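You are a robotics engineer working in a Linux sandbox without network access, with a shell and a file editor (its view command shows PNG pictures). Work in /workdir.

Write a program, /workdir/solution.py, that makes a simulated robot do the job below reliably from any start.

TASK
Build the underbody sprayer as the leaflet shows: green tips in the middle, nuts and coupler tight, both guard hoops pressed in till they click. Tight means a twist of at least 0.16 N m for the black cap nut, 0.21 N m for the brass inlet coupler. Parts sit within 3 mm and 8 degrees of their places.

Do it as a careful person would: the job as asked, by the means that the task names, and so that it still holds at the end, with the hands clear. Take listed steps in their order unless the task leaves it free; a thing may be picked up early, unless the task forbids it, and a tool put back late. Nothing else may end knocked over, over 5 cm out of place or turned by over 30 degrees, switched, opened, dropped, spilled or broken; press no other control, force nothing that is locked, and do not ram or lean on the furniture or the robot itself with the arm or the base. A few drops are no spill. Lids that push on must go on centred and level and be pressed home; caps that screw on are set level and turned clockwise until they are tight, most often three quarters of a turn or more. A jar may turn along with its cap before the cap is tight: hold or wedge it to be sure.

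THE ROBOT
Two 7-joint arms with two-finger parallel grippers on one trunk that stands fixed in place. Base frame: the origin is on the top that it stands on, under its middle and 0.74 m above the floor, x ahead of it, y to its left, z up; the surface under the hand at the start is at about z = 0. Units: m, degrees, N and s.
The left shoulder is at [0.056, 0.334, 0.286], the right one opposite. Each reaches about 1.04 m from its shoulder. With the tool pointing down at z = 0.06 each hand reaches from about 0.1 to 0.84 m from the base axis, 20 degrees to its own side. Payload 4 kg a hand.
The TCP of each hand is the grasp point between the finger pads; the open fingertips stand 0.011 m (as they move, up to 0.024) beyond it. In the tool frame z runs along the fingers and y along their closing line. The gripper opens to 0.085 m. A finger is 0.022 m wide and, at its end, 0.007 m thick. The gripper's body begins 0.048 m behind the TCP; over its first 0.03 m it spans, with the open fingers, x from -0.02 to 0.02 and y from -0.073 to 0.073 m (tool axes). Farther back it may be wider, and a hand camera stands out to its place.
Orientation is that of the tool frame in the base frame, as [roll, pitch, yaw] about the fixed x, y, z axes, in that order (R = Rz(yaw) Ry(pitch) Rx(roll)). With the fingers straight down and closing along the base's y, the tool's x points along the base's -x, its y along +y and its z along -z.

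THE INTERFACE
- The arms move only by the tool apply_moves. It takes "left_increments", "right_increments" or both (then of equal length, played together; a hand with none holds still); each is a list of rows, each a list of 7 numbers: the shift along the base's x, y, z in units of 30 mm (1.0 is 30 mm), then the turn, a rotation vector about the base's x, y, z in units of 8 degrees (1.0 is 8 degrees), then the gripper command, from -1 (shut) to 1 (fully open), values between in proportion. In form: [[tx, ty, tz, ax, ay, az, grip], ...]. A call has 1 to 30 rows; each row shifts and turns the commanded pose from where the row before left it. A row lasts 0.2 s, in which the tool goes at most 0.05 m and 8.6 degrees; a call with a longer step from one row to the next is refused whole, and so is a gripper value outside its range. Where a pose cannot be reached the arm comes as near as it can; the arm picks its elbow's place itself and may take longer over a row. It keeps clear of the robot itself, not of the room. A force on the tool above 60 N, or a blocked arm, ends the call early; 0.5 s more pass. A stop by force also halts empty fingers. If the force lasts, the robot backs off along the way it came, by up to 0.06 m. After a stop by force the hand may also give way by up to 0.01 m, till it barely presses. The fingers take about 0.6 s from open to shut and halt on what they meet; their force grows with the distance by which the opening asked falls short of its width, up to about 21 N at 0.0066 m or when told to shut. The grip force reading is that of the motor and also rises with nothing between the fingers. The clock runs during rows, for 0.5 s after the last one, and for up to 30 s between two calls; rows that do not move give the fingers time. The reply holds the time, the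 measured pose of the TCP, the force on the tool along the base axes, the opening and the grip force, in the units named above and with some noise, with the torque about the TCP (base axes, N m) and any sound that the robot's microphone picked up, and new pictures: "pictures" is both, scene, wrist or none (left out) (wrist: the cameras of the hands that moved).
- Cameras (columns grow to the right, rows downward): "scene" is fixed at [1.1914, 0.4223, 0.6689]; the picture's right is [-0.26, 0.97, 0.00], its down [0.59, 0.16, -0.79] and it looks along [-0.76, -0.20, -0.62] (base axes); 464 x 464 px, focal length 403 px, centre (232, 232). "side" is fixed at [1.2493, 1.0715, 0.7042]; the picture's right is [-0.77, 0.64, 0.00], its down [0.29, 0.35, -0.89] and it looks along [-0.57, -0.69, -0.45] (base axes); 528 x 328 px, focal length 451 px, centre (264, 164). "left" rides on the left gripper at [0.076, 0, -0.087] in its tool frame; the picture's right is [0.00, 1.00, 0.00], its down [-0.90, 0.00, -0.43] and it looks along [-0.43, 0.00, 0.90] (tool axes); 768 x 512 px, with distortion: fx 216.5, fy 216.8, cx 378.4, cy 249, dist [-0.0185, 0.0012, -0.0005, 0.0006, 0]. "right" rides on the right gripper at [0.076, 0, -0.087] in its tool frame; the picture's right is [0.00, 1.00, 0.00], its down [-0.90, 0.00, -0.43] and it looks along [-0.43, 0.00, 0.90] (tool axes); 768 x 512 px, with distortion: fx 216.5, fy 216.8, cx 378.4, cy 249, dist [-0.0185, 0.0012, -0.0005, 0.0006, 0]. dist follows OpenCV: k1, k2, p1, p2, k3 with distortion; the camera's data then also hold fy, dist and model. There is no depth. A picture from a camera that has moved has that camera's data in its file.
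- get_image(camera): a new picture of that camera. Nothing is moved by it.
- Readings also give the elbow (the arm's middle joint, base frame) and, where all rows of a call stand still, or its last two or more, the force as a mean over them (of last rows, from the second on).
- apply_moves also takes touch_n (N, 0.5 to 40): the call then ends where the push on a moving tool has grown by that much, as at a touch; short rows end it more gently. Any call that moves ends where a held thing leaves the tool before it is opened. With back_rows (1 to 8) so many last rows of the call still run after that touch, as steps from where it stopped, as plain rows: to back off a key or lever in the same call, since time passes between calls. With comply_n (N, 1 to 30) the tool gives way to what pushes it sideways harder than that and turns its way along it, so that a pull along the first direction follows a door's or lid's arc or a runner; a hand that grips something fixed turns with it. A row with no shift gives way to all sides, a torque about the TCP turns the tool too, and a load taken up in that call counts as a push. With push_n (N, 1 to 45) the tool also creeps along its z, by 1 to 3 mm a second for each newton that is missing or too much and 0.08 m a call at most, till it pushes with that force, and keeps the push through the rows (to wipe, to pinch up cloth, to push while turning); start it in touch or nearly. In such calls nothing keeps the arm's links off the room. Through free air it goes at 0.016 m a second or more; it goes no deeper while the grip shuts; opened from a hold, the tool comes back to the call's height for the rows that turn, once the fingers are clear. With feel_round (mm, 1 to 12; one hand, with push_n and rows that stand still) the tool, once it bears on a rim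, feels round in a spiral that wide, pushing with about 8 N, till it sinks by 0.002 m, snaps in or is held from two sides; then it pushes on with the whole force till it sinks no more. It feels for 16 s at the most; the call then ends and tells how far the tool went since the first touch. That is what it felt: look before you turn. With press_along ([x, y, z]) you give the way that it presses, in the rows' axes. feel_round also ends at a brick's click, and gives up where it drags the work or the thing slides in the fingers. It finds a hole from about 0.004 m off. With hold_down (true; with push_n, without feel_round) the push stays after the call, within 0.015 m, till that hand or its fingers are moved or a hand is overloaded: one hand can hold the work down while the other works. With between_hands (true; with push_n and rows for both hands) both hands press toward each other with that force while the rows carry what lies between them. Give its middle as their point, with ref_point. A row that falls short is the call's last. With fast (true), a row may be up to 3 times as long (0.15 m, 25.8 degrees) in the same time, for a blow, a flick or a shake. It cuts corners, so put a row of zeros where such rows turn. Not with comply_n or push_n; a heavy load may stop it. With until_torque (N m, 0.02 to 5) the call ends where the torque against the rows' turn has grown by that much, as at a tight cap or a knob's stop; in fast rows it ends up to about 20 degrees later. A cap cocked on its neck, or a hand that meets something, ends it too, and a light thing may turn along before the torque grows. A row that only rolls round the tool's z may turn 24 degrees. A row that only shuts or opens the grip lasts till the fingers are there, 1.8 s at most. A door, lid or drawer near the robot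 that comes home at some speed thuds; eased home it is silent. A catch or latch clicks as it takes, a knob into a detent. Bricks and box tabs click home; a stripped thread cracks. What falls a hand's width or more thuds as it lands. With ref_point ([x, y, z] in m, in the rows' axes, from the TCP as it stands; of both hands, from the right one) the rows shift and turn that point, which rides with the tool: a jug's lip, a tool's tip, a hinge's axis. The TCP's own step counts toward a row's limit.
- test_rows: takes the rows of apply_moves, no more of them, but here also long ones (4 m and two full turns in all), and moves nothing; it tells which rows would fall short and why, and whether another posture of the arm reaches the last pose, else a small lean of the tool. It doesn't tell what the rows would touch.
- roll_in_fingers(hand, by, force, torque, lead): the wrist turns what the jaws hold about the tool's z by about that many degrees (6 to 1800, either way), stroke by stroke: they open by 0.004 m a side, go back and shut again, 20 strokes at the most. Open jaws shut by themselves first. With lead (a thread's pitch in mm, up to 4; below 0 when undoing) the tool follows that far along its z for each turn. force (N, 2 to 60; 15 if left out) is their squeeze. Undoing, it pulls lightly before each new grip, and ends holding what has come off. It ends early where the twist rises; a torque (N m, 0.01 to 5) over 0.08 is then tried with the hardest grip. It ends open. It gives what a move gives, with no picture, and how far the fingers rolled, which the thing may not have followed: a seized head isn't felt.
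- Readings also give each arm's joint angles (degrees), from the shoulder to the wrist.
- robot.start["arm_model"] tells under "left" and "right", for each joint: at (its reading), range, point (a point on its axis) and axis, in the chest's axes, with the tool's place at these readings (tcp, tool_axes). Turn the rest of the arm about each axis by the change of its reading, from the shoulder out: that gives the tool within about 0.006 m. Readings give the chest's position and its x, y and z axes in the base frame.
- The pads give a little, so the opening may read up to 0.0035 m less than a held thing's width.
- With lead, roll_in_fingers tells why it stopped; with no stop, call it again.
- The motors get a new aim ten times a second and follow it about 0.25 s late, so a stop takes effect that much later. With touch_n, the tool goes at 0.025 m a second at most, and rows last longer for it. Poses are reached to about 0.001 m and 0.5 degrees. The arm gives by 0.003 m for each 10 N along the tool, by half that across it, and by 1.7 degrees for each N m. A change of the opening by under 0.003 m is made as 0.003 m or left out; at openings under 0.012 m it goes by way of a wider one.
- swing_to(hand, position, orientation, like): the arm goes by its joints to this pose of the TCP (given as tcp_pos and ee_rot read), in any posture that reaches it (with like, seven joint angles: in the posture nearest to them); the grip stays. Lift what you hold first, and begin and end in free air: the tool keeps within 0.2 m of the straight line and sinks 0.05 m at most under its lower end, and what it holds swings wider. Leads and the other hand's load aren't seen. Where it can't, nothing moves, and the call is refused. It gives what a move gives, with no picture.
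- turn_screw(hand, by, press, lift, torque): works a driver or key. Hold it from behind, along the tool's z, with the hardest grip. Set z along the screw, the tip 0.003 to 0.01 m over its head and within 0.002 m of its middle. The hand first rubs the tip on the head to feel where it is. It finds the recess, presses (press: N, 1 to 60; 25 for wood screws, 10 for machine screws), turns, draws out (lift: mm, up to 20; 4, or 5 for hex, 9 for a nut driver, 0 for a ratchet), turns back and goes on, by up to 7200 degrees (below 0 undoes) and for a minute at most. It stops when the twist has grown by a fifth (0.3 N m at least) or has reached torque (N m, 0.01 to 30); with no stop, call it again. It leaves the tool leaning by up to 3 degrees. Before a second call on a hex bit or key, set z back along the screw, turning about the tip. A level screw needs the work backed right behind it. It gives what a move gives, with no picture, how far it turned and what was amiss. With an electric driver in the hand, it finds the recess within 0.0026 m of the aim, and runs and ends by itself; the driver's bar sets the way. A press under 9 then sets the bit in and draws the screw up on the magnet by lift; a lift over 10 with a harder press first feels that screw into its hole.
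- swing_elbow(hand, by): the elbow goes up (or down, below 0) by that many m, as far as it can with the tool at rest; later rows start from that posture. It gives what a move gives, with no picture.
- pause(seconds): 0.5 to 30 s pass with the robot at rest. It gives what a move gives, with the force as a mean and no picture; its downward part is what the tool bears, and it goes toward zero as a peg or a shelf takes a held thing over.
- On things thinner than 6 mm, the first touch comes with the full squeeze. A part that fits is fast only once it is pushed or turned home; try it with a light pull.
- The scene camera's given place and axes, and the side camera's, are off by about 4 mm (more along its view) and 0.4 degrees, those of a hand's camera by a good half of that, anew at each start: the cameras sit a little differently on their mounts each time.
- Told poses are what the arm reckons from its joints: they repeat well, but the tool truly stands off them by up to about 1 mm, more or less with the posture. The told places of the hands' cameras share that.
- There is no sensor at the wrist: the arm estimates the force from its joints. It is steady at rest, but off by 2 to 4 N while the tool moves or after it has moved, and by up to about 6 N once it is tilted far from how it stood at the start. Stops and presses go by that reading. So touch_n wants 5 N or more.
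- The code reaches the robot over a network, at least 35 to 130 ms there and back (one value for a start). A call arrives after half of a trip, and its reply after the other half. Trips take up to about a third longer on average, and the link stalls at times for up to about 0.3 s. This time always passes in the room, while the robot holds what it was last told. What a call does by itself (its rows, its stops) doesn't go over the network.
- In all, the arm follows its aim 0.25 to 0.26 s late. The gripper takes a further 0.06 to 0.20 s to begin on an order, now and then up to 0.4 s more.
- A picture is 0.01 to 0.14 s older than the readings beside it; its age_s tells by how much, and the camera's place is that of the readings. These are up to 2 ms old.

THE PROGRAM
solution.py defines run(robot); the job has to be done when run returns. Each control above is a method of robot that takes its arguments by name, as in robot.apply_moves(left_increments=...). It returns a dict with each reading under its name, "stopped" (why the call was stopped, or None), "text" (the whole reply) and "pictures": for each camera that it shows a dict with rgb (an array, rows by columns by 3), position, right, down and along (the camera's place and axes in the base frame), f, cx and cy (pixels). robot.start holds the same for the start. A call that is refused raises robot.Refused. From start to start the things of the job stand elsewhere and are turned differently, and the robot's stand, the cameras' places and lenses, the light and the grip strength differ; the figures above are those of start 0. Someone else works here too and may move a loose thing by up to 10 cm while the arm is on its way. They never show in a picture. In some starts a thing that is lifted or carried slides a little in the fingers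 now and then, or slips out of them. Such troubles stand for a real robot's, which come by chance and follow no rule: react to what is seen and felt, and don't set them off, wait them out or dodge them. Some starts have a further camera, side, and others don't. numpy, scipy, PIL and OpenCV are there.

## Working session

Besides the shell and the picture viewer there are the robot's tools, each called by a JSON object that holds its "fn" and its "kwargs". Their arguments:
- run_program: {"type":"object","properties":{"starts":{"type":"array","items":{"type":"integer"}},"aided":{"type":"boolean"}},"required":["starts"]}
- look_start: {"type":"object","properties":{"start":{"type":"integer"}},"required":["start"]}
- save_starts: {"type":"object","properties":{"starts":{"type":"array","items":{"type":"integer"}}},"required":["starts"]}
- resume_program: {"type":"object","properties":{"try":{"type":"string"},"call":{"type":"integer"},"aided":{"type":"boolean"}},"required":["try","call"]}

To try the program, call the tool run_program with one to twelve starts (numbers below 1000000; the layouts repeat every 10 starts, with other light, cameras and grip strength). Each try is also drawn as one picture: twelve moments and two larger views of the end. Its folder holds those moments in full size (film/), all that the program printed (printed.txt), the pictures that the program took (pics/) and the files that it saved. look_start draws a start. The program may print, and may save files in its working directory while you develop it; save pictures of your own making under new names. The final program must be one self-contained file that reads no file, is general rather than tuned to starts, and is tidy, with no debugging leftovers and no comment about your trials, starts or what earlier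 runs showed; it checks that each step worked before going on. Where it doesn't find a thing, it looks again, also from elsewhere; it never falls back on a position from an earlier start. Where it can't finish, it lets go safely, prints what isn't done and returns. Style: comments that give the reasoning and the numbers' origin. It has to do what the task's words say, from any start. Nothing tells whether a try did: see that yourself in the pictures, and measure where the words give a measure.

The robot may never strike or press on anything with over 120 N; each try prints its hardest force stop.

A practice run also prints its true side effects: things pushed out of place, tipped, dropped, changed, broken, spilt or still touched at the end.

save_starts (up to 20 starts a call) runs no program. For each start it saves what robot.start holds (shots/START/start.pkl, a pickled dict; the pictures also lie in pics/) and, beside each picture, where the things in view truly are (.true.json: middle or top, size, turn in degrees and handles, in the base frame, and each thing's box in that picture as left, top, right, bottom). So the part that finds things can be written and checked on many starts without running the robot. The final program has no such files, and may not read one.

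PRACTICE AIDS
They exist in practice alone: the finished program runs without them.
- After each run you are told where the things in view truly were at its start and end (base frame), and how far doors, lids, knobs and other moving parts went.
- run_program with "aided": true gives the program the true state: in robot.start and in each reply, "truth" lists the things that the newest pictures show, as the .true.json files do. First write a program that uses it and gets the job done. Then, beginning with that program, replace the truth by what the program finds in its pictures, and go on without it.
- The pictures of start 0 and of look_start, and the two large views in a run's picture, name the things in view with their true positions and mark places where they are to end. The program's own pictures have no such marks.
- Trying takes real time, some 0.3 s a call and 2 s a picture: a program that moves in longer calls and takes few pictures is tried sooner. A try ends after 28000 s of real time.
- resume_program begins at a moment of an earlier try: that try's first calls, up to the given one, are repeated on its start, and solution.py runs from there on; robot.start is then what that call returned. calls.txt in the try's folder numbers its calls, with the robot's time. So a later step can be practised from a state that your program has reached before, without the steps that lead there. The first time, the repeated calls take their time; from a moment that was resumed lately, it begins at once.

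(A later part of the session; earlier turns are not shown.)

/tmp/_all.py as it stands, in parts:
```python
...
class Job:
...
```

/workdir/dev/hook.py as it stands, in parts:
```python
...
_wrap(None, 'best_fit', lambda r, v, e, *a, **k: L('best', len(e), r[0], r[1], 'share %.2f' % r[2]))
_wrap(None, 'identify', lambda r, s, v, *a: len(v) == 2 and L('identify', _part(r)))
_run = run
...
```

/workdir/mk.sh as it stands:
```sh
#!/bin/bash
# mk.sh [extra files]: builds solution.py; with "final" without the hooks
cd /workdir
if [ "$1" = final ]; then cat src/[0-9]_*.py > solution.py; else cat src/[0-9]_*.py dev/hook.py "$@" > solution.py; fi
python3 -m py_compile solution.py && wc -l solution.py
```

{"fn": "run_program", "kwargs": {"starts": [50,51,52,53,54,55,56,57,58,59], "aided": true}}

```text
start 50: the program ran to its end; ended at 34 s after 19 calls; force stops 0; side effects: none; picture: runs/016_start50/film.png
truly, at the start (base frame, m): spray bar middle [0.39, 0.21, 0.039], turned 179.0 degrees; blue strainer middle [0.767, 0.335, 0.016], turned 61.0 degrees; yellow spray tip middle [0.722, 0.274, 0.016], turned -90.0 degrees; blue strainer middle [0.665, 0.332, 0.016], turned 132.0 degrees; green spray tip middle [0.722, 0.222, 0.016], turned -90.0 degrees; blue strainer middle [0.776, 0.191, 0.02], turned -173.0 degrees; green spray tip middle [0.756, 0.086, 0.015], turned -4.0 degrees; blue strainer middle [0.765, 0.246, 0.02], turned 151.0 degrees; yellow spray tip middle [0.722, 0.17, 0.016], turned -90.0 degrees; red strainer middle [0.759, 0.003, 0.016], turned 93.0 degrees; black cap nut middle [0.666, 0.274, 0.017], turned -90.0 degrees; black cap nut middle [0.716, 0.338, 0.013], turned 39.0 degrees; black cap nut middle [0.651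, 0.195, 0.017], turned -46.0 degrees; black cap nut middle [0.666, 0.118, 0.017], turned -90.0 degrees; brass inlet coupler middle [0.565, 0.037, 0.016], turned -64.0 degrees; orange guard hoop middle [0.137, 0.177, 0.053], turned -175.0 degrees
truly, at the end (base frame, m): spray bar middle [0.39, 0.21, 0.039], turned 179.0 degrees; blue strainer middle [0.767, 0.335, 0.016], turned 61.0 degrees; yellow spray tip middle [0.722, 0.274, 0.016], turned -90.0 degrees; blue strainer middle [0.665, 0.332, 0.016], turned 132.0 degrees; green spray tip middle [0.722, 0.222, 0.016], turned -90.0 degrees; blue strainer middle [0.776, 0.191, 0.02], turned -173.0 degrees; green spray tip middle [0.756, 0.086, 0.015], turned -4.0 degrees; blue strainer middle [0.765, 0.246, 0.02], turned 151.0 degrees; yellow spray tip middle [0.722, 0.17, 0.016], turned -90.0 degrees; red strainer middle [0.759, 0.003, 0.016], turned 93.0 degrees; black cap nut middle [0.666, 0.274, 0.017], turned -90.0 degrees; black cap nut middle [0.716, 0.338, 0.013], turned 39.0 degrees; black cap nut middle [0.651, 0.195, 0.017], turned -46.0 degrees; black cap nut middle [0.666, 0.118, 0.017], turned -90.0 degrees; brass inlet coupler middle [0.565, 0.037, 0.016], turned -64.0 degrees; orange guard hoop middle [0.137, 0.177, 0.053], turned -175.0 degrees
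y", line 1582, in advance
    self.survey((HOOP,) if seats[0].kind is HOOP else SMALL)
    ~~~~~~~~~~~^^^^^^^^^^^^^^^^^^^^^^^^^^^^^^^^^^^^^^^^^^^^^
  File "solution.py", line 1679, in w
    r = f(*a, **k)
  File "solution.py", line 1351, in survey
    bench.read_parts(views, kinds)
    ~~~~~~~~~~~~~~~~^^^^^^^^^^^^^^
  File "solution.py", line 845, in read_parts
    part = self.identify(seen, near)
  File "solution.py", line 859, in identify
    return identify(seen, views, self.top, self.ground(seen), may_lean=room < 0.003)
  File "solution.py", line 1680, in w
    if after: after(r, *a, **k)
              ~~~~~^^^^^^^^^^^^
TypeError: <lambda>() got an unexpected keyword argument 'may_lean'

wall 67 s, sim 34 s, 8 pictures

start 51: the program ran to its end; ended at 36 s after 19 calls; force stops 0; side effects: none; picture: runs/016_start51/film.png
truly, at the start (base frame, m): spray bar middle [0.405, 0.18, 0.039], turned -179.0 degrees; blue strainer middle [0.778, 0.274, 0.02], turned -90.0 degrees; yellow spray tip middle [0.743, 0.341, 0.011], turned 161.0 degrees; blue strainer middle [0.64, 0.23, 0.02], turned 53.0 degrees; green spray tip middle [0.734, 0.243, 0.012], turned -154.0 degrees; blue strainer middle [0.781, 0.328, 0.016], turned -93.0 degrees; green spray tip middle [0.743, 0.102, 0.015], turned 158.0 degrees; blue strainer middle [0.756, 0.181, 0.02], turned 62.0 degrees; yellow spray tip middle [0.722, 0.17, 0.016], turned -90.0 degrees; red strainer middle [0.769, -0.003, 0.016], turned -65.0 degrees; black cap nut middle [0.635, 0.343, 0.013], turned 124.0 degrees; black cap nut middle [0.652, 0.285, 0.017], turned 163.0 degrees; black cap nut middle [0.666, 0.17, 0.017], turned -90.0 degrees; black cap nut middle [0.666, 0.118,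 0.017], turned -90.0 degrees; brass inlet coupler middle [0.571, 0.063, 0.016], turned 113.0 degrees; orange guard hoop middle [0.138, 0.147, 0.053], turned 171.0 degrees
truly, at the end (base frame, m): spray bar middle [0.405, 0.18, 0.039], turned -179.0 degrees; blue strainer middle [0.778, 0.274, 0.02], turned -90.0 degrees; yellow spray tip middle [0.743, 0.341, 0.011], turned 161.0 degrees; blue strainer middle [0.64, 0.23, 0.02], turned 53.0 degrees; green spray tip middle [0.734, 0.243, 0.012], turned -154.0 degrees; blue strainer middle [0.781, 0.328, 0.016], turned -93.0 degrees; green spray tip middle [0.743, 0.102, 0.015], turned 158.0 degrees; blue strainer middle [0.756, 0.181, 0.02], turned 62.0 degrees; yellow spray tip middle [0.722, 0.17, 0.016], turned -90.0 degrees; red strainer middle [0.769, -0.003, 0.016], turned -65.0 degrees; black cap nut middle [0.635, 0.343, 0.013], turned 124.0 degrees; black cap nut middle [0.652, 0.285, 0.017], turned 163.0 degrees; black cap nut middle [0.666, 0.17, 0.017], turned -90.0 degrees; black cap nut middle [0.666, 0.118, 0.017], turned -90.0 degrees; brass inlet coupler middle [0.571, 0.063, 0.016], turned 113.0 degrees; orange guard hoop middle [0.138, 0.147, 0.053], turned 171.0 degrees
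y", line 1582, in advance
    self.survey((HOOP,) if seats[0].kind is HOOP else SMALL)
    ~~~~~~~~~~~^^^^^^^^^^^^^^^^^^^^^^^^^^^^^^^^^^^^^^^^^^^^^
  File "solution.py", line 1679, in w
    r = f(*a, **k)
  File "solution.py", line 1351, in survey
    bench.read_parts(views, kinds)
    ~~~~~~~~~~~~~~~~^^^^^^^^^^^^^^
  File "solution.py", line 845, in read_parts
    part = self.identify(seen, near)
  File "solution.py", line 859, in identify
    return identify(seen, views, self.top, self.ground(seen), may_lean=room < 0.003)
  File "solution.py", line 1680, in w
    if after: after(r, *a, **k)
              ~~~~~^^^^^^^^^^^^
TypeError: <lambda>() got an unexpected keyword argument 'may_lean'

wall 70 s, sim 36 s, 8 pictures

start 52: the program ran to its end; ended at 36 s after 19 calls; force stops 0; side effects: none; picture: runs/016_start52/film.png
truly, at the start (base frame, m): spray bar middle [0.392, 0.236, 0.039], turned 18.0 degrees; blue strainer middle [0.778, 0.274, 0.02], turned -90.0 degrees; yellow spray tip middle [0.722, 0.274, 0.016], turned -90.0 degrees; blue strainer middle [0.739, 0.342, 0.016], turned -130.0 degrees; green spray tip middle [0.722, 0.222, 0.016], turned -90.0 degrees; blue strainer middle [0.778, 0.17, 0.02], turned -90.0 degrees; green spray tip middle [0.722, 0.118, 0.016], turned -90.0 degrees; blue strainer middle [0.778, 0.118, 0.02], turned -90.0 degrees; yellow spray tip middle [0.722, 0.17, 0.016], turned -90.0 degrees; red strainer middle [0.755, 0.043, 0.02], turned -135.0 degrees; black cap nut middle [0.666, 0.274, 0.017], turned -90.0 degrees; black cap nut middle [0.666, 0.325, 0.013], turned -90.0 degrees; black cap nut middle [0.666, 0.17, 0.017], turned -90.0 degrees; black cap nut middle [0.666, 0.118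, 0.017], turned -90.0 degrees; brass inlet coupler middle [0.595, 0.03, 0.016], turned -23.0 degrees; orange guard hoop middle [0.14, 0.162, 0.053], turned 177.0 degrees
truly, at the end (base frame, m): spray bar middle [0.392, 0.236, 0.039], turned 18.0 degrees; blue strainer middle [0.778, 0.274, 0.02], turned -90.0 degrees; yellow spray tip middle [0.722, 0.274, 0.016], turned -90.0 degrees; blue strainer middle [0.739, 0.342, 0.016], turned -130.0 degrees; green spray tip middle [0.722, 0.222, 0.016], turned -90.0 degrees; blue strainer middle [0.778, 0.17, 0.02], turned -90.0 degrees; green spray tip middle [0.722, 0.118, 0.016], turned -90.0 degrees; blue strainer middle [0.778, 0.118, 0.02], turned -90.0 degrees; yellow spray tip middle [0.722, 0.17, 0.016], turned -90.0 degrees; red strainer middle [0.755, 0.043, 0.02], turned -135.0 degrees; black cap nut middle [0.666, 0.274, 0.017], turned -90.0 degrees; black cap nut middle [0.666, 0.325, 0.013], turned -90.0 degrees; black cap nut middle [0.666, 0.17, 0.017], turned -90.0 degrees; black cap nut middle [0.666, 0.118, 0.017], turned -90.0 degrees; brass inlet coupler middle [0.595, 0.03, 0.016], turned -23.0 degrees; orange guard hoop middle [0.14, 0.162, 0.053], turned 177.0 degrees
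y", line 1582, in advance
    self.survey((HOOP,) if seats[0].kind is HOOP else SMALL)
    ~~~~~~~~~~~^^^^^^^^^^^^^^^^^^^^^^^^^^^^^^^^^^^^^^^^^^^^^
  File "solution.py", line 1679, in w
    r = f(*a, **k)
  File "solution.py", line 1351, in survey
    bench.read_parts(views, kinds)
    ~~~~~~~~~~~~~~~~^^^^^^^^^^^^^^
  File "solution.py", line 845, in read_parts
    part = self.identify(seen, near)
  File "solution.py", line 859, in identify
    return identify(seen, views, self.top, self.ground(seen), may_lean=room < 0.003)
  File "solution.py", line 1680, in w
    if after: after(r, *a, **k)
              ~~~~~^^^^^^^^^^^^
TypeError: <lambda>() got an unexpected keyword argument 'may_lean'

wall 66 s, sim 36 s, 8 pictures

start 53: the program ran to its end; ended at 35 s after 19 calls; force stops 0; side effects: none; picture: runs/016_start53/film.png
truly, at the start (base frame, m): spray bar middle [0.41, 0.117, 0.039], turned -177.0 degrees; blue strainer middle [0.752, 0.263, 0.02], turned 4.0 degrees; yellow spray tip middle [0.714, 0.279, 0.015], turned -168.0 degrees; blue strainer middle [0.778, 0.216, 0.02], turned -88.0 degrees; green spray tip middle [0.722, 0.214, 0.016], turned -88.0 degrees; blue strainer middle [0.78, 0.164, 0.02], turned -88.0 degrees; green spray tip middle [0.756, 0.053, 0.015], turned 22.0 degrees; blue strainer middle [0.781, 0.112, 0.02], turned -88.0 degrees; yellow spray tip middle [0.724, 0.162, 0.016], turned -88.0 degrees; red strainer middle [0.778, 0.326, 0.016], turned 24.0 degrees; black cap nut middle [0.664, 0.265, 0.017], turned -88.0 degrees; black cap nut middle [0.666, 0.213, 0.017], turned -88.0 degrees; black cap nut middle [0.668, 0.161, 0.017], turned -88.0 degrees; black cap nut middle [0.669, 0.109, 0.017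], turned -88.0 degrees; brass inlet coupler middle [0.684, 0.005, 0.017], turned -97.0 degrees; orange guard hoop middle [0.143, 0.173, 0.053], turned -167.0 degrees
truly, at the end (base frame, m): spray bar middle [0.41, 0.117, 0.039], turned -177.0 degrees; blue strainer middle [0.752, 0.263, 0.02], turned 4.0 degrees; yellow spray tip middle [0.714, 0.279, 0.015], turned -168.0 degrees; blue strainer middle [0.778, 0.216, 0.02], turned -88.0 degrees; green spray tip middle [0.722, 0.214, 0.016], turned -88.0 degrees; blue strainer middle [0.78, 0.164, 0.02], turned -88.0 degrees; green spray tip middle [0.756, 0.053, 0.015], turned 22.0 degrees; blue strainer middle [0.781, 0.112, 0.02], turned -88.0 degrees; yellow spray tip middle [0.724, 0.162, 0.016], turned -88.0 degrees; red strainer middle [0.778, 0.326, 0.016], turned 24.0 degrees; black cap nut middle [0.664, 0.265, 0.017], turned -88.0 degrees; black cap nut middle [0.666, 0.213, 0.017], turned -88.0 degrees; black cap nut middle [0.668, 0.161, 0.017], turned -88.0 degrees; black cap nut middle [0.669, 0.109, 0.017], turned -88.0 degrees; brass inlet coupler middle [0.684, 0.005, 0.017], turned -97.0 degrees; orange guard hoop middle [0.143, 0.173, 0.053], turned -167.0 degrees
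y", line 1582, in advance
    self.survey((HOOP,) if seats[0].kind is HOOP else SMALL)
    ~~~~~~~~~~~^^^^^^^^^^^^^^^^^^^^^^^^^^^^^^^^^^^^^^^^^^^^^
  File "solution.py", line 1679, in w
    r = f(*a, **k)
  File "solution.py", line 1351, in survey
    bench.read_parts(views, kinds)
    ~~~~~~~~~~~~~~~~^^^^^^^^^^^^^^
  File "solution.py", line 845, in read_parts
    part = self.identify(seen, near)
  File "solution.py", line 859, in identify
    return identify(seen, views, self.top, self.ground(seen), may_lean=room < 0.003)
  File "solution.py", line 1680, in w
    if after: after(r, *a, **k)
              ~~~~~^^^^^^^^^^^^
TypeError: <lambda>() got an unexpected keyword argument 'may_lean'

wall 68 s, sim 35 s, 8 pictures

start 54: the program ran to its end; ended at 35 s after 19 calls; force stops 0; side effects: none; picture: runs/016_start54/film.png
truly, at the start (base frame, m): spray bar middle [0.408, 0.187, 0.039], turned -9.0 degrees; blue strainer middle [0.787, 0.338, 0.016], turned -14.0 degrees; yellow spray tip middle [0.747, 0.317, 0.011], turned 8.0 degrees; blue strainer middle [0.75, 0.256, 0.02], turned -116.0 degrees; green spray tip middle [0.722, 0.222, 0.016], turned -90.0 degrees; blue strainer middle [0.769, 0.135, 0.02], turned -27.0 degrees; green spray tip middle [0.722, 0.118, 0.016], turned -90.0 degrees; blue strainer middle [0.635, 0.321, 0.016], turned -28.0 degrees; yellow spray tip middle [0.722, 0.17, 0.016], turned -90.0 degrees; red strainer middle [0.788, 0.007, 0.016], turned 8.0 degrees; black cap nut middle [0.666, 0.274, 0.017], turned -90.0 degrees; black cap nut middle [0.666, 0.222, 0.017], turned -90.0 degrees; black cap nut middle [0.666, 0.17, 0.017], turned -90.0 degrees; black cap nut middle [0.666, 0.118, 0.017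], turned -90.0 degrees; brass inlet coupler middle [0.665, -0.077, 0.016], turned -24.0 degrees; orange guard hoop middle [0.154, 0.162, 0.053], turned 173.0 degrees
truly, at the end (base frame, m): spray bar middle [0.408, 0.187, 0.039], turned -9.0 degrees; blue strainer middle [0.787, 0.338, 0.016], turned -14.0 degrees; yellow spray tip middle [0.747, 0.317, 0.011], turned 8.0 degrees; blue strainer middle [0.75, 0.256, 0.02], turned -116.0 degrees; green spray tip middle [0.722, 0.222, 0.016], turned -90.0 degrees; blue strainer middle [0.769, 0.135, 0.02], turned -27.0 degrees; green spray tip middle [0.722, 0.118, 0.016], turned -90.0 degrees; blue strainer middle [0.635, 0.321, 0.016], turned -28.0 degrees; yellow spray tip middle [0.722, 0.17, 0.016], turned -90.0 degrees; red strainer middle [0.788, 0.007, 0.016], turned 8.0 degrees; black cap nut middle [0.666, 0.274, 0.017], turned -90.0 degrees; black cap nut middle [0.666, 0.222, 0.017], turned -90.0 degrees; black cap nut middle [0.666, 0.17, 0.017], turned -90.0 degrees; black cap nut middle [0.666, 0.118, 0.017], turned -90.0 degrees; brass inlet coupler middle [0.665, -0.077, 0.016], turned -24.0 degrees; orange guard hoop middle [0.154, 0.162, 0.053], turned 173.0 degrees
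y", line 1582, in advance
    self.survey((HOOP,) if seats[0].kind is HOOP else SMALL)
    ~~~~~~~~~~~^^^^^^^^^^^^^^^^^^^^^^^^^^^^^^^^^^^^^^^^^^^^^
  File "solution.py", line 1679, in w
    r = f(*a, **k)
  File "solution.py", line 1351, in survey
    bench.read_parts(views, kinds)
    ~~~~~~~~~~~~~~~~^^^^^^^^^^^^^^
  File "solution.py", line 845, in read_parts
    part = self.identify(seen, near)
  File "solution.py", line 859, in identify
    return identify(seen, views, self.top, self.ground(seen), may_lean=room < 0.003)
  File "solution.py", line 1680, in w
    if after: after(r, *a, **k)
              ~~~~~^^^^^^^^^^^^
TypeError: <lambda>() got an unexpected keyword argument 'may_lean'

wall 65 s, sim 35 s, 8 pictures

start 55: the program ran to its end; ended at 35 s after 19 calls; force stops 0; side effects: none; picture: runs/016_start55/film.png
truly, at the start (base frame, m): spray bar middle [0.401, 0.284, 0.039], turned 9.0 degrees; blue strainer middle [0.684, 0.216, 0.02], turned 35.0 degrees; yellow spray tip middle [0.722, 0.274, 0.016], turned -90.0 degrees; blue strainer middle [0.728, 0.321, 0.016], turned -60.0 degrees; green spray tip middle [0.754, 0.215, 0.015], turned -86.0 degrees; blue strainer middle [0.77, 0.155, 0.02], turned 90.0 degrees; green spray tip middle [0.722, 0.118, 0.016], turned -90.0 degrees; blue strainer middle [0.778, 0.118, 0.02], turned -90.0 degrees; yellow spray tip middle [0.722, 0.17, 0.016], turned -90.0 degrees; red strainer middle [0.778, 0.066, 0.02], turned -90.0 degrees; black cap nut middle [0.666, 0.274, 0.017], turned -90.0 degrees; black cap nut middle [0.674, 0.339, 0.013], turned 132.0 degrees; black cap nut middle [0.666, 0.17, 0.017], turned -90.0 degrees; black cap nut middle [0.666, 0.118, 0.017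], turned -90.0 degrees; brass inlet coupler middle [0.693, -0.069, 0.016], turned -95.0 degrees; orange guard hoop middle [0.139, 0.176, 0.053], turned 174.0 degrees
truly, at the end (base frame, m): spray bar middle [0.401, 0.284, 0.039], turned 9.0 degrees; blue strainer middle [0.684, 0.216, 0.02], turned 35.0 degrees; yellow spray tip middle [0.722, 0.274, 0.016], turned -90.0 degrees; blue strainer middle [0.728, 0.321, 0.016], turned -60.0 degrees; green spray tip middle [0.754, 0.215, 0.015], turned -86.0 degrees; blue strainer middle [0.77, 0.155, 0.02], turned 90.0 degrees; green spray tip middle [0.722, 0.118, 0.016], turned -90.0 degrees; blue strainer middle [0.778, 0.118, 0.02], turned -90.0 degrees; yellow spray tip middle [0.722, 0.17, 0.016], turned -90.0 degrees; red strainer middle [0.778, 0.066, 0.02], turned -90.0 degrees; black cap nut middle [0.666, 0.274, 0.017], turned -90.0 degrees; black cap nut middle [0.674, 0.339, 0.013], turned 132.0 degrees; black cap nut middle [0.666, 0.17, 0.017], turned -90.0 degrees; black cap nut middle [0.666, 0.118, 0.017], turned -90.0 degrees; brass inlet coupler middle [0.693, -0.069, 0.016], turned -95.0 degrees; orange guard hoop middle [0.139, 0.176, 0.053], turned 174.0 degrees
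y", line 1582, in advance
    self.survey((HOOP,) if seats[0].kind is HOOP else SMALL)
    ~~~~~~~~~~~^^^^^^^^^^^^^^^^^^^^^^^^^^^^^^^^^^^^^^^^^^^^^
  File "solution.py", line 1679, in w
    r = f(*a, **k)
  File "solution.py", line 1351, in survey
    bench.read_parts(views, kinds)
    ~~~~~~~~~~~~~~~~^^^^^^^^^^^^^^
  File "solution.py", line 845, in read_parts
    part = self.identify(seen, near)
  File "solution.py", line 859, in identify
    return identify(seen, views, self.top, self.ground(seen), may_lean=room < 0.003)
  File "solution.py", line 1680, in w
    if after: after(r, *a, **k)
              ~~~~~^^^^^^^^^^^^
TypeError: <lambda>() got an unexpected keyword argument 'may_lean'

wall 65 s, sim 35 s, 8 pictures

start 56: the program ran to its end; ended at 38 s after 19 calls; force stops 0; side effects: none; picture: runs/016_start56/film.png
truly, at the start (base frame, m): spray bar middle [0.416, 0.072, 0.039], turned 176.0 degrees; blue strainer middle [0.707, 0.33, 0.016], turned 89.0 degrees; yellow spray tip middle [0.646, 0.341, 0.011], turned 131.0 degrees; blue strainer middle [0.778, 0.222, 0.02], turned -90.0 degrees; green spray tip middle [0.739, 0.242, 0.012], turned 155.0 degrees; blue strainer middle [0.778, 0.17, 0.02], turned -90.0 degrees; green spray tip middle [0.722, 0.119, 0.016], turned -90.0 degrees; blue strainer middle [0.762, 0.132, 0.02], turned -152.0 degrees; yellow spray tip middle [0.722, 0.17, 0.016], turned -90.0 degrees; red strainer middle [0.776, 0.091, 0.02], turned 32.0 degrees; black cap nut middle [0.666, 0.274, 0.017], turned -90.0 degrees; black cap nut middle [0.666, 0.222, 0.017], turned -90.0 degrees; black cap nut middle [0.666, 0.17, 0.017], turned -90.0 degrees; black cap nut middle [0.666, 0.118, 0.017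], turned -90.0 degrees; brass inlet coupler middle [0.707, 0.091, 0.02], turned 123.0 degrees; orange guard hoop middle [0.153, 0.158, 0.053], turned -171.0 degrees
truly, at the end (base frame, m): spray bar middle [0.416, 0.072, 0.039], turned 176.0 degrees; blue strainer middle [0.707, 0.33, 0.016], turned 89.0 degrees; yellow spray tip middle [0.646, 0.341, 0.011], turned 131.0 degrees; blue strainer middle [0.778, 0.222, 0.02], turned -90.0 degrees; green spray tip middle [0.739, 0.242, 0.012], turned 155.0 degrees; blue strainer middle [0.778, 0.17, 0.02], turned -90.0 degrees; green spray tip middle [0.722, 0.119, 0.016], turned -90.0 degrees; blue strainer middle [0.762, 0.132, 0.02], turned -152.0 degrees; yellow spray tip middle [0.722, 0.17, 0.016], turned -90.0 degrees; red strainer middle [0.776, 0.091, 0.02], turned 32.0 degrees; black cap nut middle [0.666, 0.274, 0.017], turned -90.0 degrees; black cap nut middle [0.666, 0.222, 0.017], turned -90.0 degrees; black cap nut middle [0.666, 0.17, 0.017], turned -90.0 degrees; black cap nut middle [0.666, 0.118, 0.017], turned -90.0 degrees; brass inlet coupler middle [0.707, 0.091, 0.02], turned 123.0 degrees; orange guard hoop middle [0.153, 0.158, 0.053], turned -171.0 degrees
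y", line 1582, in advance
    self.survey((HOOP,) if seats[0].kind is HOOP else SMALL)
    ~~~~~~~~~~~^^^^^^^^^^^^^^^^^^^^^^^^^^^^^^^^^^^^^^^^^^^^^
  File "solution.py", line 1679, in w
    r = f(*a, **k)
  File "solution.py", line 1351, in survey
    bench.read_parts(views, kinds)
    ~~~~~~~~~~~~~~~~^^^^^^^^^^^^^^
  File "solution.py", line 845, in read_parts
    part = self.identify(seen, near)
  File "solution.py", line 859, in identify
    return identify(seen, views, self.top, self.ground(seen), may_lean=room < 0.003)
  File "solution.py", line 1680, in w
    if after: after(r, *a, **k)
              ~~~~~^^^^^^^^^^^^
TypeError: <lambda>() got an unexpected keyword argument 'may_lean'

wall 69 s, sim 38 s, 8 pictures

start 57: the program ran to its end; ended at 35 s after 19 calls; force stops 0; side effects: none; picture: runs/016_start57/film.png
truly, at the start (base frame, m): spray bar middle [0.295, 0.188, 0.039], turned -174.0 degrees; blue strainer middle [0.678, 0.274, 0.02], turned -90.0 degrees; yellow spray tip middle [0.622, 0.274, 0.016], turned -90.0 degrees; blue strainer middle [0.662, 0.332, 0.016], turned 1.0 degrees; green spray tip middle [0.641, 0.225, 0.015], turned 109.0 degrees; blue strainer middle [0.553, 0.336, 0.016], turned 114.0 degrees; green spray tip middle [0.628, 0.098, 0.015], turned 108.0 degrees; blue strainer middle [0.613, 0.333, 0.016], turned 76.0 degrees; yellow spray tip middle [0.622, 0.17, 0.016], turned -90.0 degrees; red strainer middle [0.678, 0.066, 0.02], turned -90.0 degrees; black cap nut middle [0.576, 0.282, 0.017], turned -57.0 degrees; black cap nut middle [0.566, 0.222, 0.017], turned -90.0 degrees; black cap nut middle [0.566, 0.17, 0.017], turned -90.0 degrees; black cap nut middle [0.566, 0.118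, 0.017], turned -90.0 degrees; brass inlet coupler middle [0.48, 0.062, 0.016], turned -20.0 degrees; orange guard hoop middle [0.043, 0.191, 0.053], turned -172.0 degrees
truly, at the end (base frame, m): spray bar middle [0.295, 0.188, 0.039], turned -174.0 degrees; blue strainer middle [0.678, 0.274, 0.02], turned -90.0 degrees; yellow spray tip middle [0.622, 0.274, 0.016], turned -90.0 degrees; blue strainer middle [0.662, 0.332, 0.016], turned 1.0 degrees; green spray tip middle [0.641, 0.225, 0.015], turned 109.0 degrees; blue strainer middle [0.553, 0.336, 0.016], turned 114.0 degrees; green spray tip middle [0.628, 0.098, 0.015], turned 108.0 degrees; blue strainer middle [0.613, 0.333, 0.016], turned 76.0 degrees; yellow spray tip middle [0.622, 0.17, 0.016], turned -90.0 degrees; red strainer middle [0.678, 0.066, 0.02], turned -90.0 degrees; black cap nut middle [0.576, 0.282, 0.017], turned -57.0 degrees; black cap nut middle [0.566, 0.222, 0.017], turned -90.0 degrees; black cap nut middle [0.566, 0.17, 0.017], turned -90.0 degrees; black cap nut middle [0.566, 0.118, 0.017], turned -90.0 degrees; brass inlet coupler middle [0.48, 0.062, 0.016], turned -20.0 degrees; orange guard hoop middle [0.043, 0.191, 0.053], turned -172.0 degrees
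y", line 1582, in advance
    self.survey((HOOP,) if seats[0].kind is HOOP else SMALL)
    ~~~~~~~~~~~^^^^^^^^^^^^^^^^^^^^^^^^^^^^^^^^^^^^^^^^^^^^^
  File "solution.py", line 1679, in w
    r = f(*a, **k)
  File "solution.py", line 1351, in survey
    bench.read_parts(views, kinds)
    ~~~~~~~~~~~~~~~~^^^^^^^^^^^^^^
  File "solution.py", line 845, in read_parts
    part = self.identify(seen, near)
  File "solution.py", line 859, in identify
    return identify(seen, views, self.top, self.ground(seen), may_lean=room < 0.003)
  File "solution.py", line 1680, in w
    if after: after(r, *a, **k)
              ~~~~~^^^^^^^^^^^^
TypeError: <lambda>() got an unexpected keyword argument 'may_lean'

wall 71 s, sim 35 s, 8 pictures

start 58: the program ran to its end; ended at 36 s after 19 calls; force stops 0; side effects: none; picture: runs/016_start58/film.png
truly, at the start (base frame, m): spray bar middle [0.405, 0.258, 0.039], turned -17.0 degrees; blue strainer middle [0.761, 0.297, 0.02], turned 65.0 degrees; yellow spray tip middle [0.722, 0.274, 0.016], turned -90.0 degrees; blue strainer middle [0.653, 0.32, 0.016], turned 69.0 degrees; green spray tip middle [0.713, 0.186, 0.012], turned 120.0 degrees; blue strainer middle [0.785, 0.0, 0.016], turned -60.0 degrees; green spray tip middle [0.746, 0.111, 0.015], turned -84.0 degrees; blue strainer middle [0.778, 0.118, 0.02], turned -90.0 degrees; yellow spray tip middle [0.707, 0.163, 0.015], turned 143.0 degrees; red strainer middle [0.758, 0.218, 0.02], turned 171.0 degrees; black cap nut middle [0.785, 0.342, 0.013], turned 6.0 degrees; black cap nut middle [0.666, 0.222, 0.017], turned -90.0 degrees; black cap nut middle [0.666, 0.17, 0.017], turned -90.0 degrees; black cap nut middle [0.666, 0.118, 0.017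], turned -90.0 degrees; brass inlet coupler middle [0.653, 0.001, 0.016], turned 8.0 degrees; orange guard hoop middle [0.136, 0.134, 0.053], turned 170.0 degrees
truly, at the end (base frame, m): spray bar middle [0.405, 0.258, 0.039], turned -17.0 degrees; blue strainer middle [0.761, 0.297, 0.02], turned 65.0 degrees; yellow spray tip middle [0.722, 0.274, 0.016], turned -90.0 degrees; blue strainer middle [0.653, 0.32, 0.016], turned 69.0 degrees; green spray tip middle [0.713, 0.186, 0.012], turned 120.0 degrees; blue strainer middle [0.785, 0.0, 0.016], turned -60.0 degrees; green spray tip middle [0.746, 0.111, 0.015], turned -84.0 degrees; blue strainer middle [0.778, 0.118, 0.02], turned -90.0 degrees; yellow spray tip middle [0.707, 0.163, 0.015], turned 143.0 degrees; red strainer middle [0.758, 0.218, 0.02], turned 171.0 degrees; black cap nut middle [0.785, 0.342, 0.013], turned 6.0 degrees; black cap nut middle [0.666, 0.222, 0.017], turned -90.0 degrees; black cap nut middle [0.666, 0.17, 0.017], turned -90.0 degrees; black cap nut middle [0.666, 0.118, 0.017], turned -90.0 degrees; brass inlet coupler middle [0.653, 0.001, 0.016], turned 8.0 degrees; orange guard hoop middle [0.136, 0.134, 0.053], turned 170.0 degrees
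y", line 1582, in advance
    self.survey((HOOP,) if seats[0].kind is HOOP else SMALL)
    ~~~~~~~~~~~^^^^^^^^^^^^^^^^^^^^^^^^^^^^^^^^^^^^^^^^^^^^^
  File "solution.py", line 1679, in w
    r = f(*a, **k)
  File "solution.py", line 1351, in survey
    bench.read_parts(views, kinds)
    ~~~~~~~~~~~~~~~~^^^^^^^^^^^^^^
  File "solution.py", line 845, in read_parts
    part = self.identify(seen, near)
  File "solution.py", line 859, in identify
    return identify(seen, views, self.top, self.ground(seen), may_lean=room < 0.003)
  File "solution.py", line 1680, in w
    if after: after(r, *a, **k)
              ~~~~~^^^^^^^^^^^^
TypeError: <lambda>() got an unexpected keyword argument 'may_lean'

wall 66 s, sim 36 s, 8 pictures

start 59: the program ran to its end; ended at 34 s after 19 calls; force stops 0; side effects: none; picture: runs/016_start59/film.png
truly, at the start (base frame, m): spray bar middle [0.404, 0.198, 0.039], turned 172.0 degrees; blue strainer middle [0.75, 0.328, 0.016], turned 102.0 degrees; yellow spray tip middle [0.722, 0.274, 0.016], turned -90.0 degrees; blue strainer middle [0.756, 0.24, 0.02], turned 12.0 degrees; green spray tip middle [0.722, 0.222, 0.016], turned -90.0 degrees; blue strainer middle [0.77, 0.005, 0.009], turned 166.0 degrees; green spray tip middle [0.742, 0.089, 0.015], turned 19.0 degrees; blue strainer middle [0.778, 0.118, 0.02], turned -90.0 degrees; yellow spray tip middle [0.722, 0.17, 0.016], turned -90.0 degrees; red strainer middle [0.655, 0.342, 0.016], turned 137.0 degrees; black cap nut middle [0.705, 0.328, 0.013], turned -89.0 degrees; black cap nut middle [0.666, 0.222, 0.017], turned -90.0 degrees; black cap nut middle [0.666, 0.17, 0.017], turned -90.0 degrees; black cap nut middle [0.666, 0.118, 0.017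], turned -90.0 degrees; brass inlet coupler middle [0.541, 0.059, 0.016], turned 167.0 degrees; orange guard hoop middle [0.152, 0.185, 0.053], turned 174.0 degrees
truly, at the end (base frame, m): spray bar middle [0.404, 0.198, 0.039], turned 172.0 degrees; blue strainer middle [0.75, 0.328, 0.016], turned 102.0 degrees; yellow spray tip middle [0.722, 0.274, 0.016], turned -90.0 degrees; blue strainer middle [0.756, 0.24, 0.02], turned 12.0 degrees; green spray tip middle [0.722, 0.222, 0.016], turned -90.0 degrees; blue strainer middle [0.77, 0.005, 0.009], turned 166.0 degrees; green spray tip middle [0.742, 0.089, 0.015], turned 19.0 degrees; blue strainer middle [0.778, 0.118, 0.02], turned -90.0 degrees; yellow spray tip middle [0.722, 0.17, 0.016], turned -90.0 degrees; red strainer middle [0.655, 0.342, 0.016], turned 137.0 degrees; black cap nut middle [0.705, 0.328, 0.013], turned -89.0 degrees; black cap nut middle [0.666, 0.222, 0.017], turned -90.0 degrees; black cap nut middle [0.666, 0.17, 0.017], turned -90.0 degrees; black cap nut middle [0.666, 0.118, 0.017], turned -90.0 degrees; brass inlet coupler middle [0.541, 0.059, 0.016], turned 167.0 degrees; orange guard hoop middle [0.152, 0.185, 0.053], turned 174.0 degrees
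y", line 1582, in advance
    self.survey((HOOP,) if seats[0].kind is HOOP else SMALL)
    ~~~~~~~~~~~^^^^^^^^^^^^^^^^^^^^^^^^^^^^^^^^^^^^^^^^^^^^^
  File "solution.py", line 1679, in w
    r = f(*a, **k)
  File "solution.py", line 1351, in survey
    bench.read_parts(views, kinds)
    ~~~~~~~~~~~~~~~~^^^^^^^^^^^^^^
  File "solution.py", line 845, in read_parts
    part = self.identify(seen, near)
  File "solution.py", line 859, in identify
    return identify(seen, views, self.top, self.ground(seen), may_lean=room < 0.003)
  File "solution.py", line 1680, in w
    if after: after(r, *a, **k)
              ~~~~~^^^^^^^^^^^^
TypeError: <lambda>() got an unexpected keyword argument 'may_lean'

wall 65 s, sim 34 s, 8 pictures
```

```bash
cd /workdir && sed -i "s/_wrap(None, 'identify', lambda r, s, v, \*a:/_wrap(None, 'identify', lambda r, s, v, *a, **k:/" dev/hook.py && cat > /tmp/short.py <<'E'
_adv = Job.advance
def _advance(job, seats):
    if _S['t'] > 95: raise RuntimeError('short')
    _adv(job, seats)
Job.advance = _advance
E
./mk.sh /tmp/short.py; rm -rf runs/016_*
```

```text
1727 solution.py
```

{"fn": "run_program", "kwargs": {"starts": [50], "aided": true}}

```text
start 50: the program ran to its end; ended at 98 s after 51 calls; force stops 0; side effects: none; picture: runs/017_start50/film.png
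truly, at the start (base frame, m): spray bar middle [0.39, 0.21, 0.039], turned 179.0 degrees; blue strainer middle [0.767, 0.335, 0.016], turned 61.0 degrees; yellow spray tip middle [0.722, 0.274, 0.016], turned -90.0 degrees; blue strainer middle [0.665, 0.332, 0.016], turned 132.0 degrees; green spray tip middle [0.722, 0.222, 0.016], turned -90.0 degrees; blue strainer middle [0.776, 0.191, 0.02], turned -173.0 degrees; green spray tip middle [0.756, 0.086, 0.015], turned -4.0 degrees; blue strainer middle [0.765, 0.246, 0.02], turned 151.0 degrees; yellow spray tip middle [0.722, 0.17, 0.016], turned -90.0 degrees; red strainer middle [0.759, 0.003, 0.016], turned 93.0 degrees; black cap nut middle [0.666, 0.274, 0.017], turned -90.0 degrees; black cap nut middle [0.716, 0.338, 0.013], turned 39.0 degrees; black cap nut middle [0.651, 0.195, 0.017], turned -46.0 degrees; black cap nut middle [0.666, 0.118, 0.017], turned -90.0 degrees; brass inlet coupler middle [0.565, 0.037, 0.016], turned -64.0 degrees; orange guard hoop middle [0.137, 0.177, 0.053], turned -175.0 degrees
truly, at the end (base frame, m): spray bar middle [0.39, 0.21, 0.039], turned 179.0 degrees; blue strainer middle [0.522, 0.22, 0.071], turned 51.0 degrees; yellow spray tip middle [0.722, 0.274, 0.016], turned -90.0 degrees; blue strainer middle [0.437, 0.221, 0.071], turned 112.0 degrees; green spray tip middle [0.722, 0.222, 0.016], turned -90.0 degrees; blue strainer middle [0.776, 0.191, 0.02], turned -173.0 degrees; green spray tip middle [0.756, 0.086, 0.015], turned -4.0 degrees; blue strainer middle [0.765, 0.246, 0.02], turned 151.0 degrees; yellow spray tip middle [0.722, 0.17, 0.016], turned -90.0 degrees; red strainer middle [0.759, 0.003, 0.016], turned 93.0 degrees; black cap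 nut middle [0.666, 0.274, 0.017], turned -90.0 degrees; black cap nut middle [0.716, 0.338, 0.013], turned 39.0 degrees; black cap nut middle [0.651, 0.195, 0.017], turned -46.0 degrees; black cap nut middle [0.666, 0.118, 0.017], turned -90.0 degrees; brass inlet coupler middle [0.565, 0.037, 0.016], turned -64.0 degrees; orange guard hoop middle [0.137, 0.177, 0.053], turned -175.0 degrees
Traceback (most recent call last):
  File "solution.py", line 1719, in run
    _run(_Robot(robot))
    ~~~~^^^^^^^^^^^^^^^
  File "solution.py", line 1635, in run
    job.build()
    ~~~~~~~~~^^
  File "solution.py", line 1612, in build
    self.advance(seats)
    ~~~~~~~~~~~~^^^^^^^
  File "solution.py", line 1725, in _advance
    if _S['t'] > 95: raise RuntimeError('short')
                     ^^^^^^^^^^^^^^^^^^^^^^^^^^^
RuntimeError: short

wall 189 s, sim 98 s, 15 pictures
```

```bash
cd /workdir && ./mk.sh
```

```text
1722 solution.py
```

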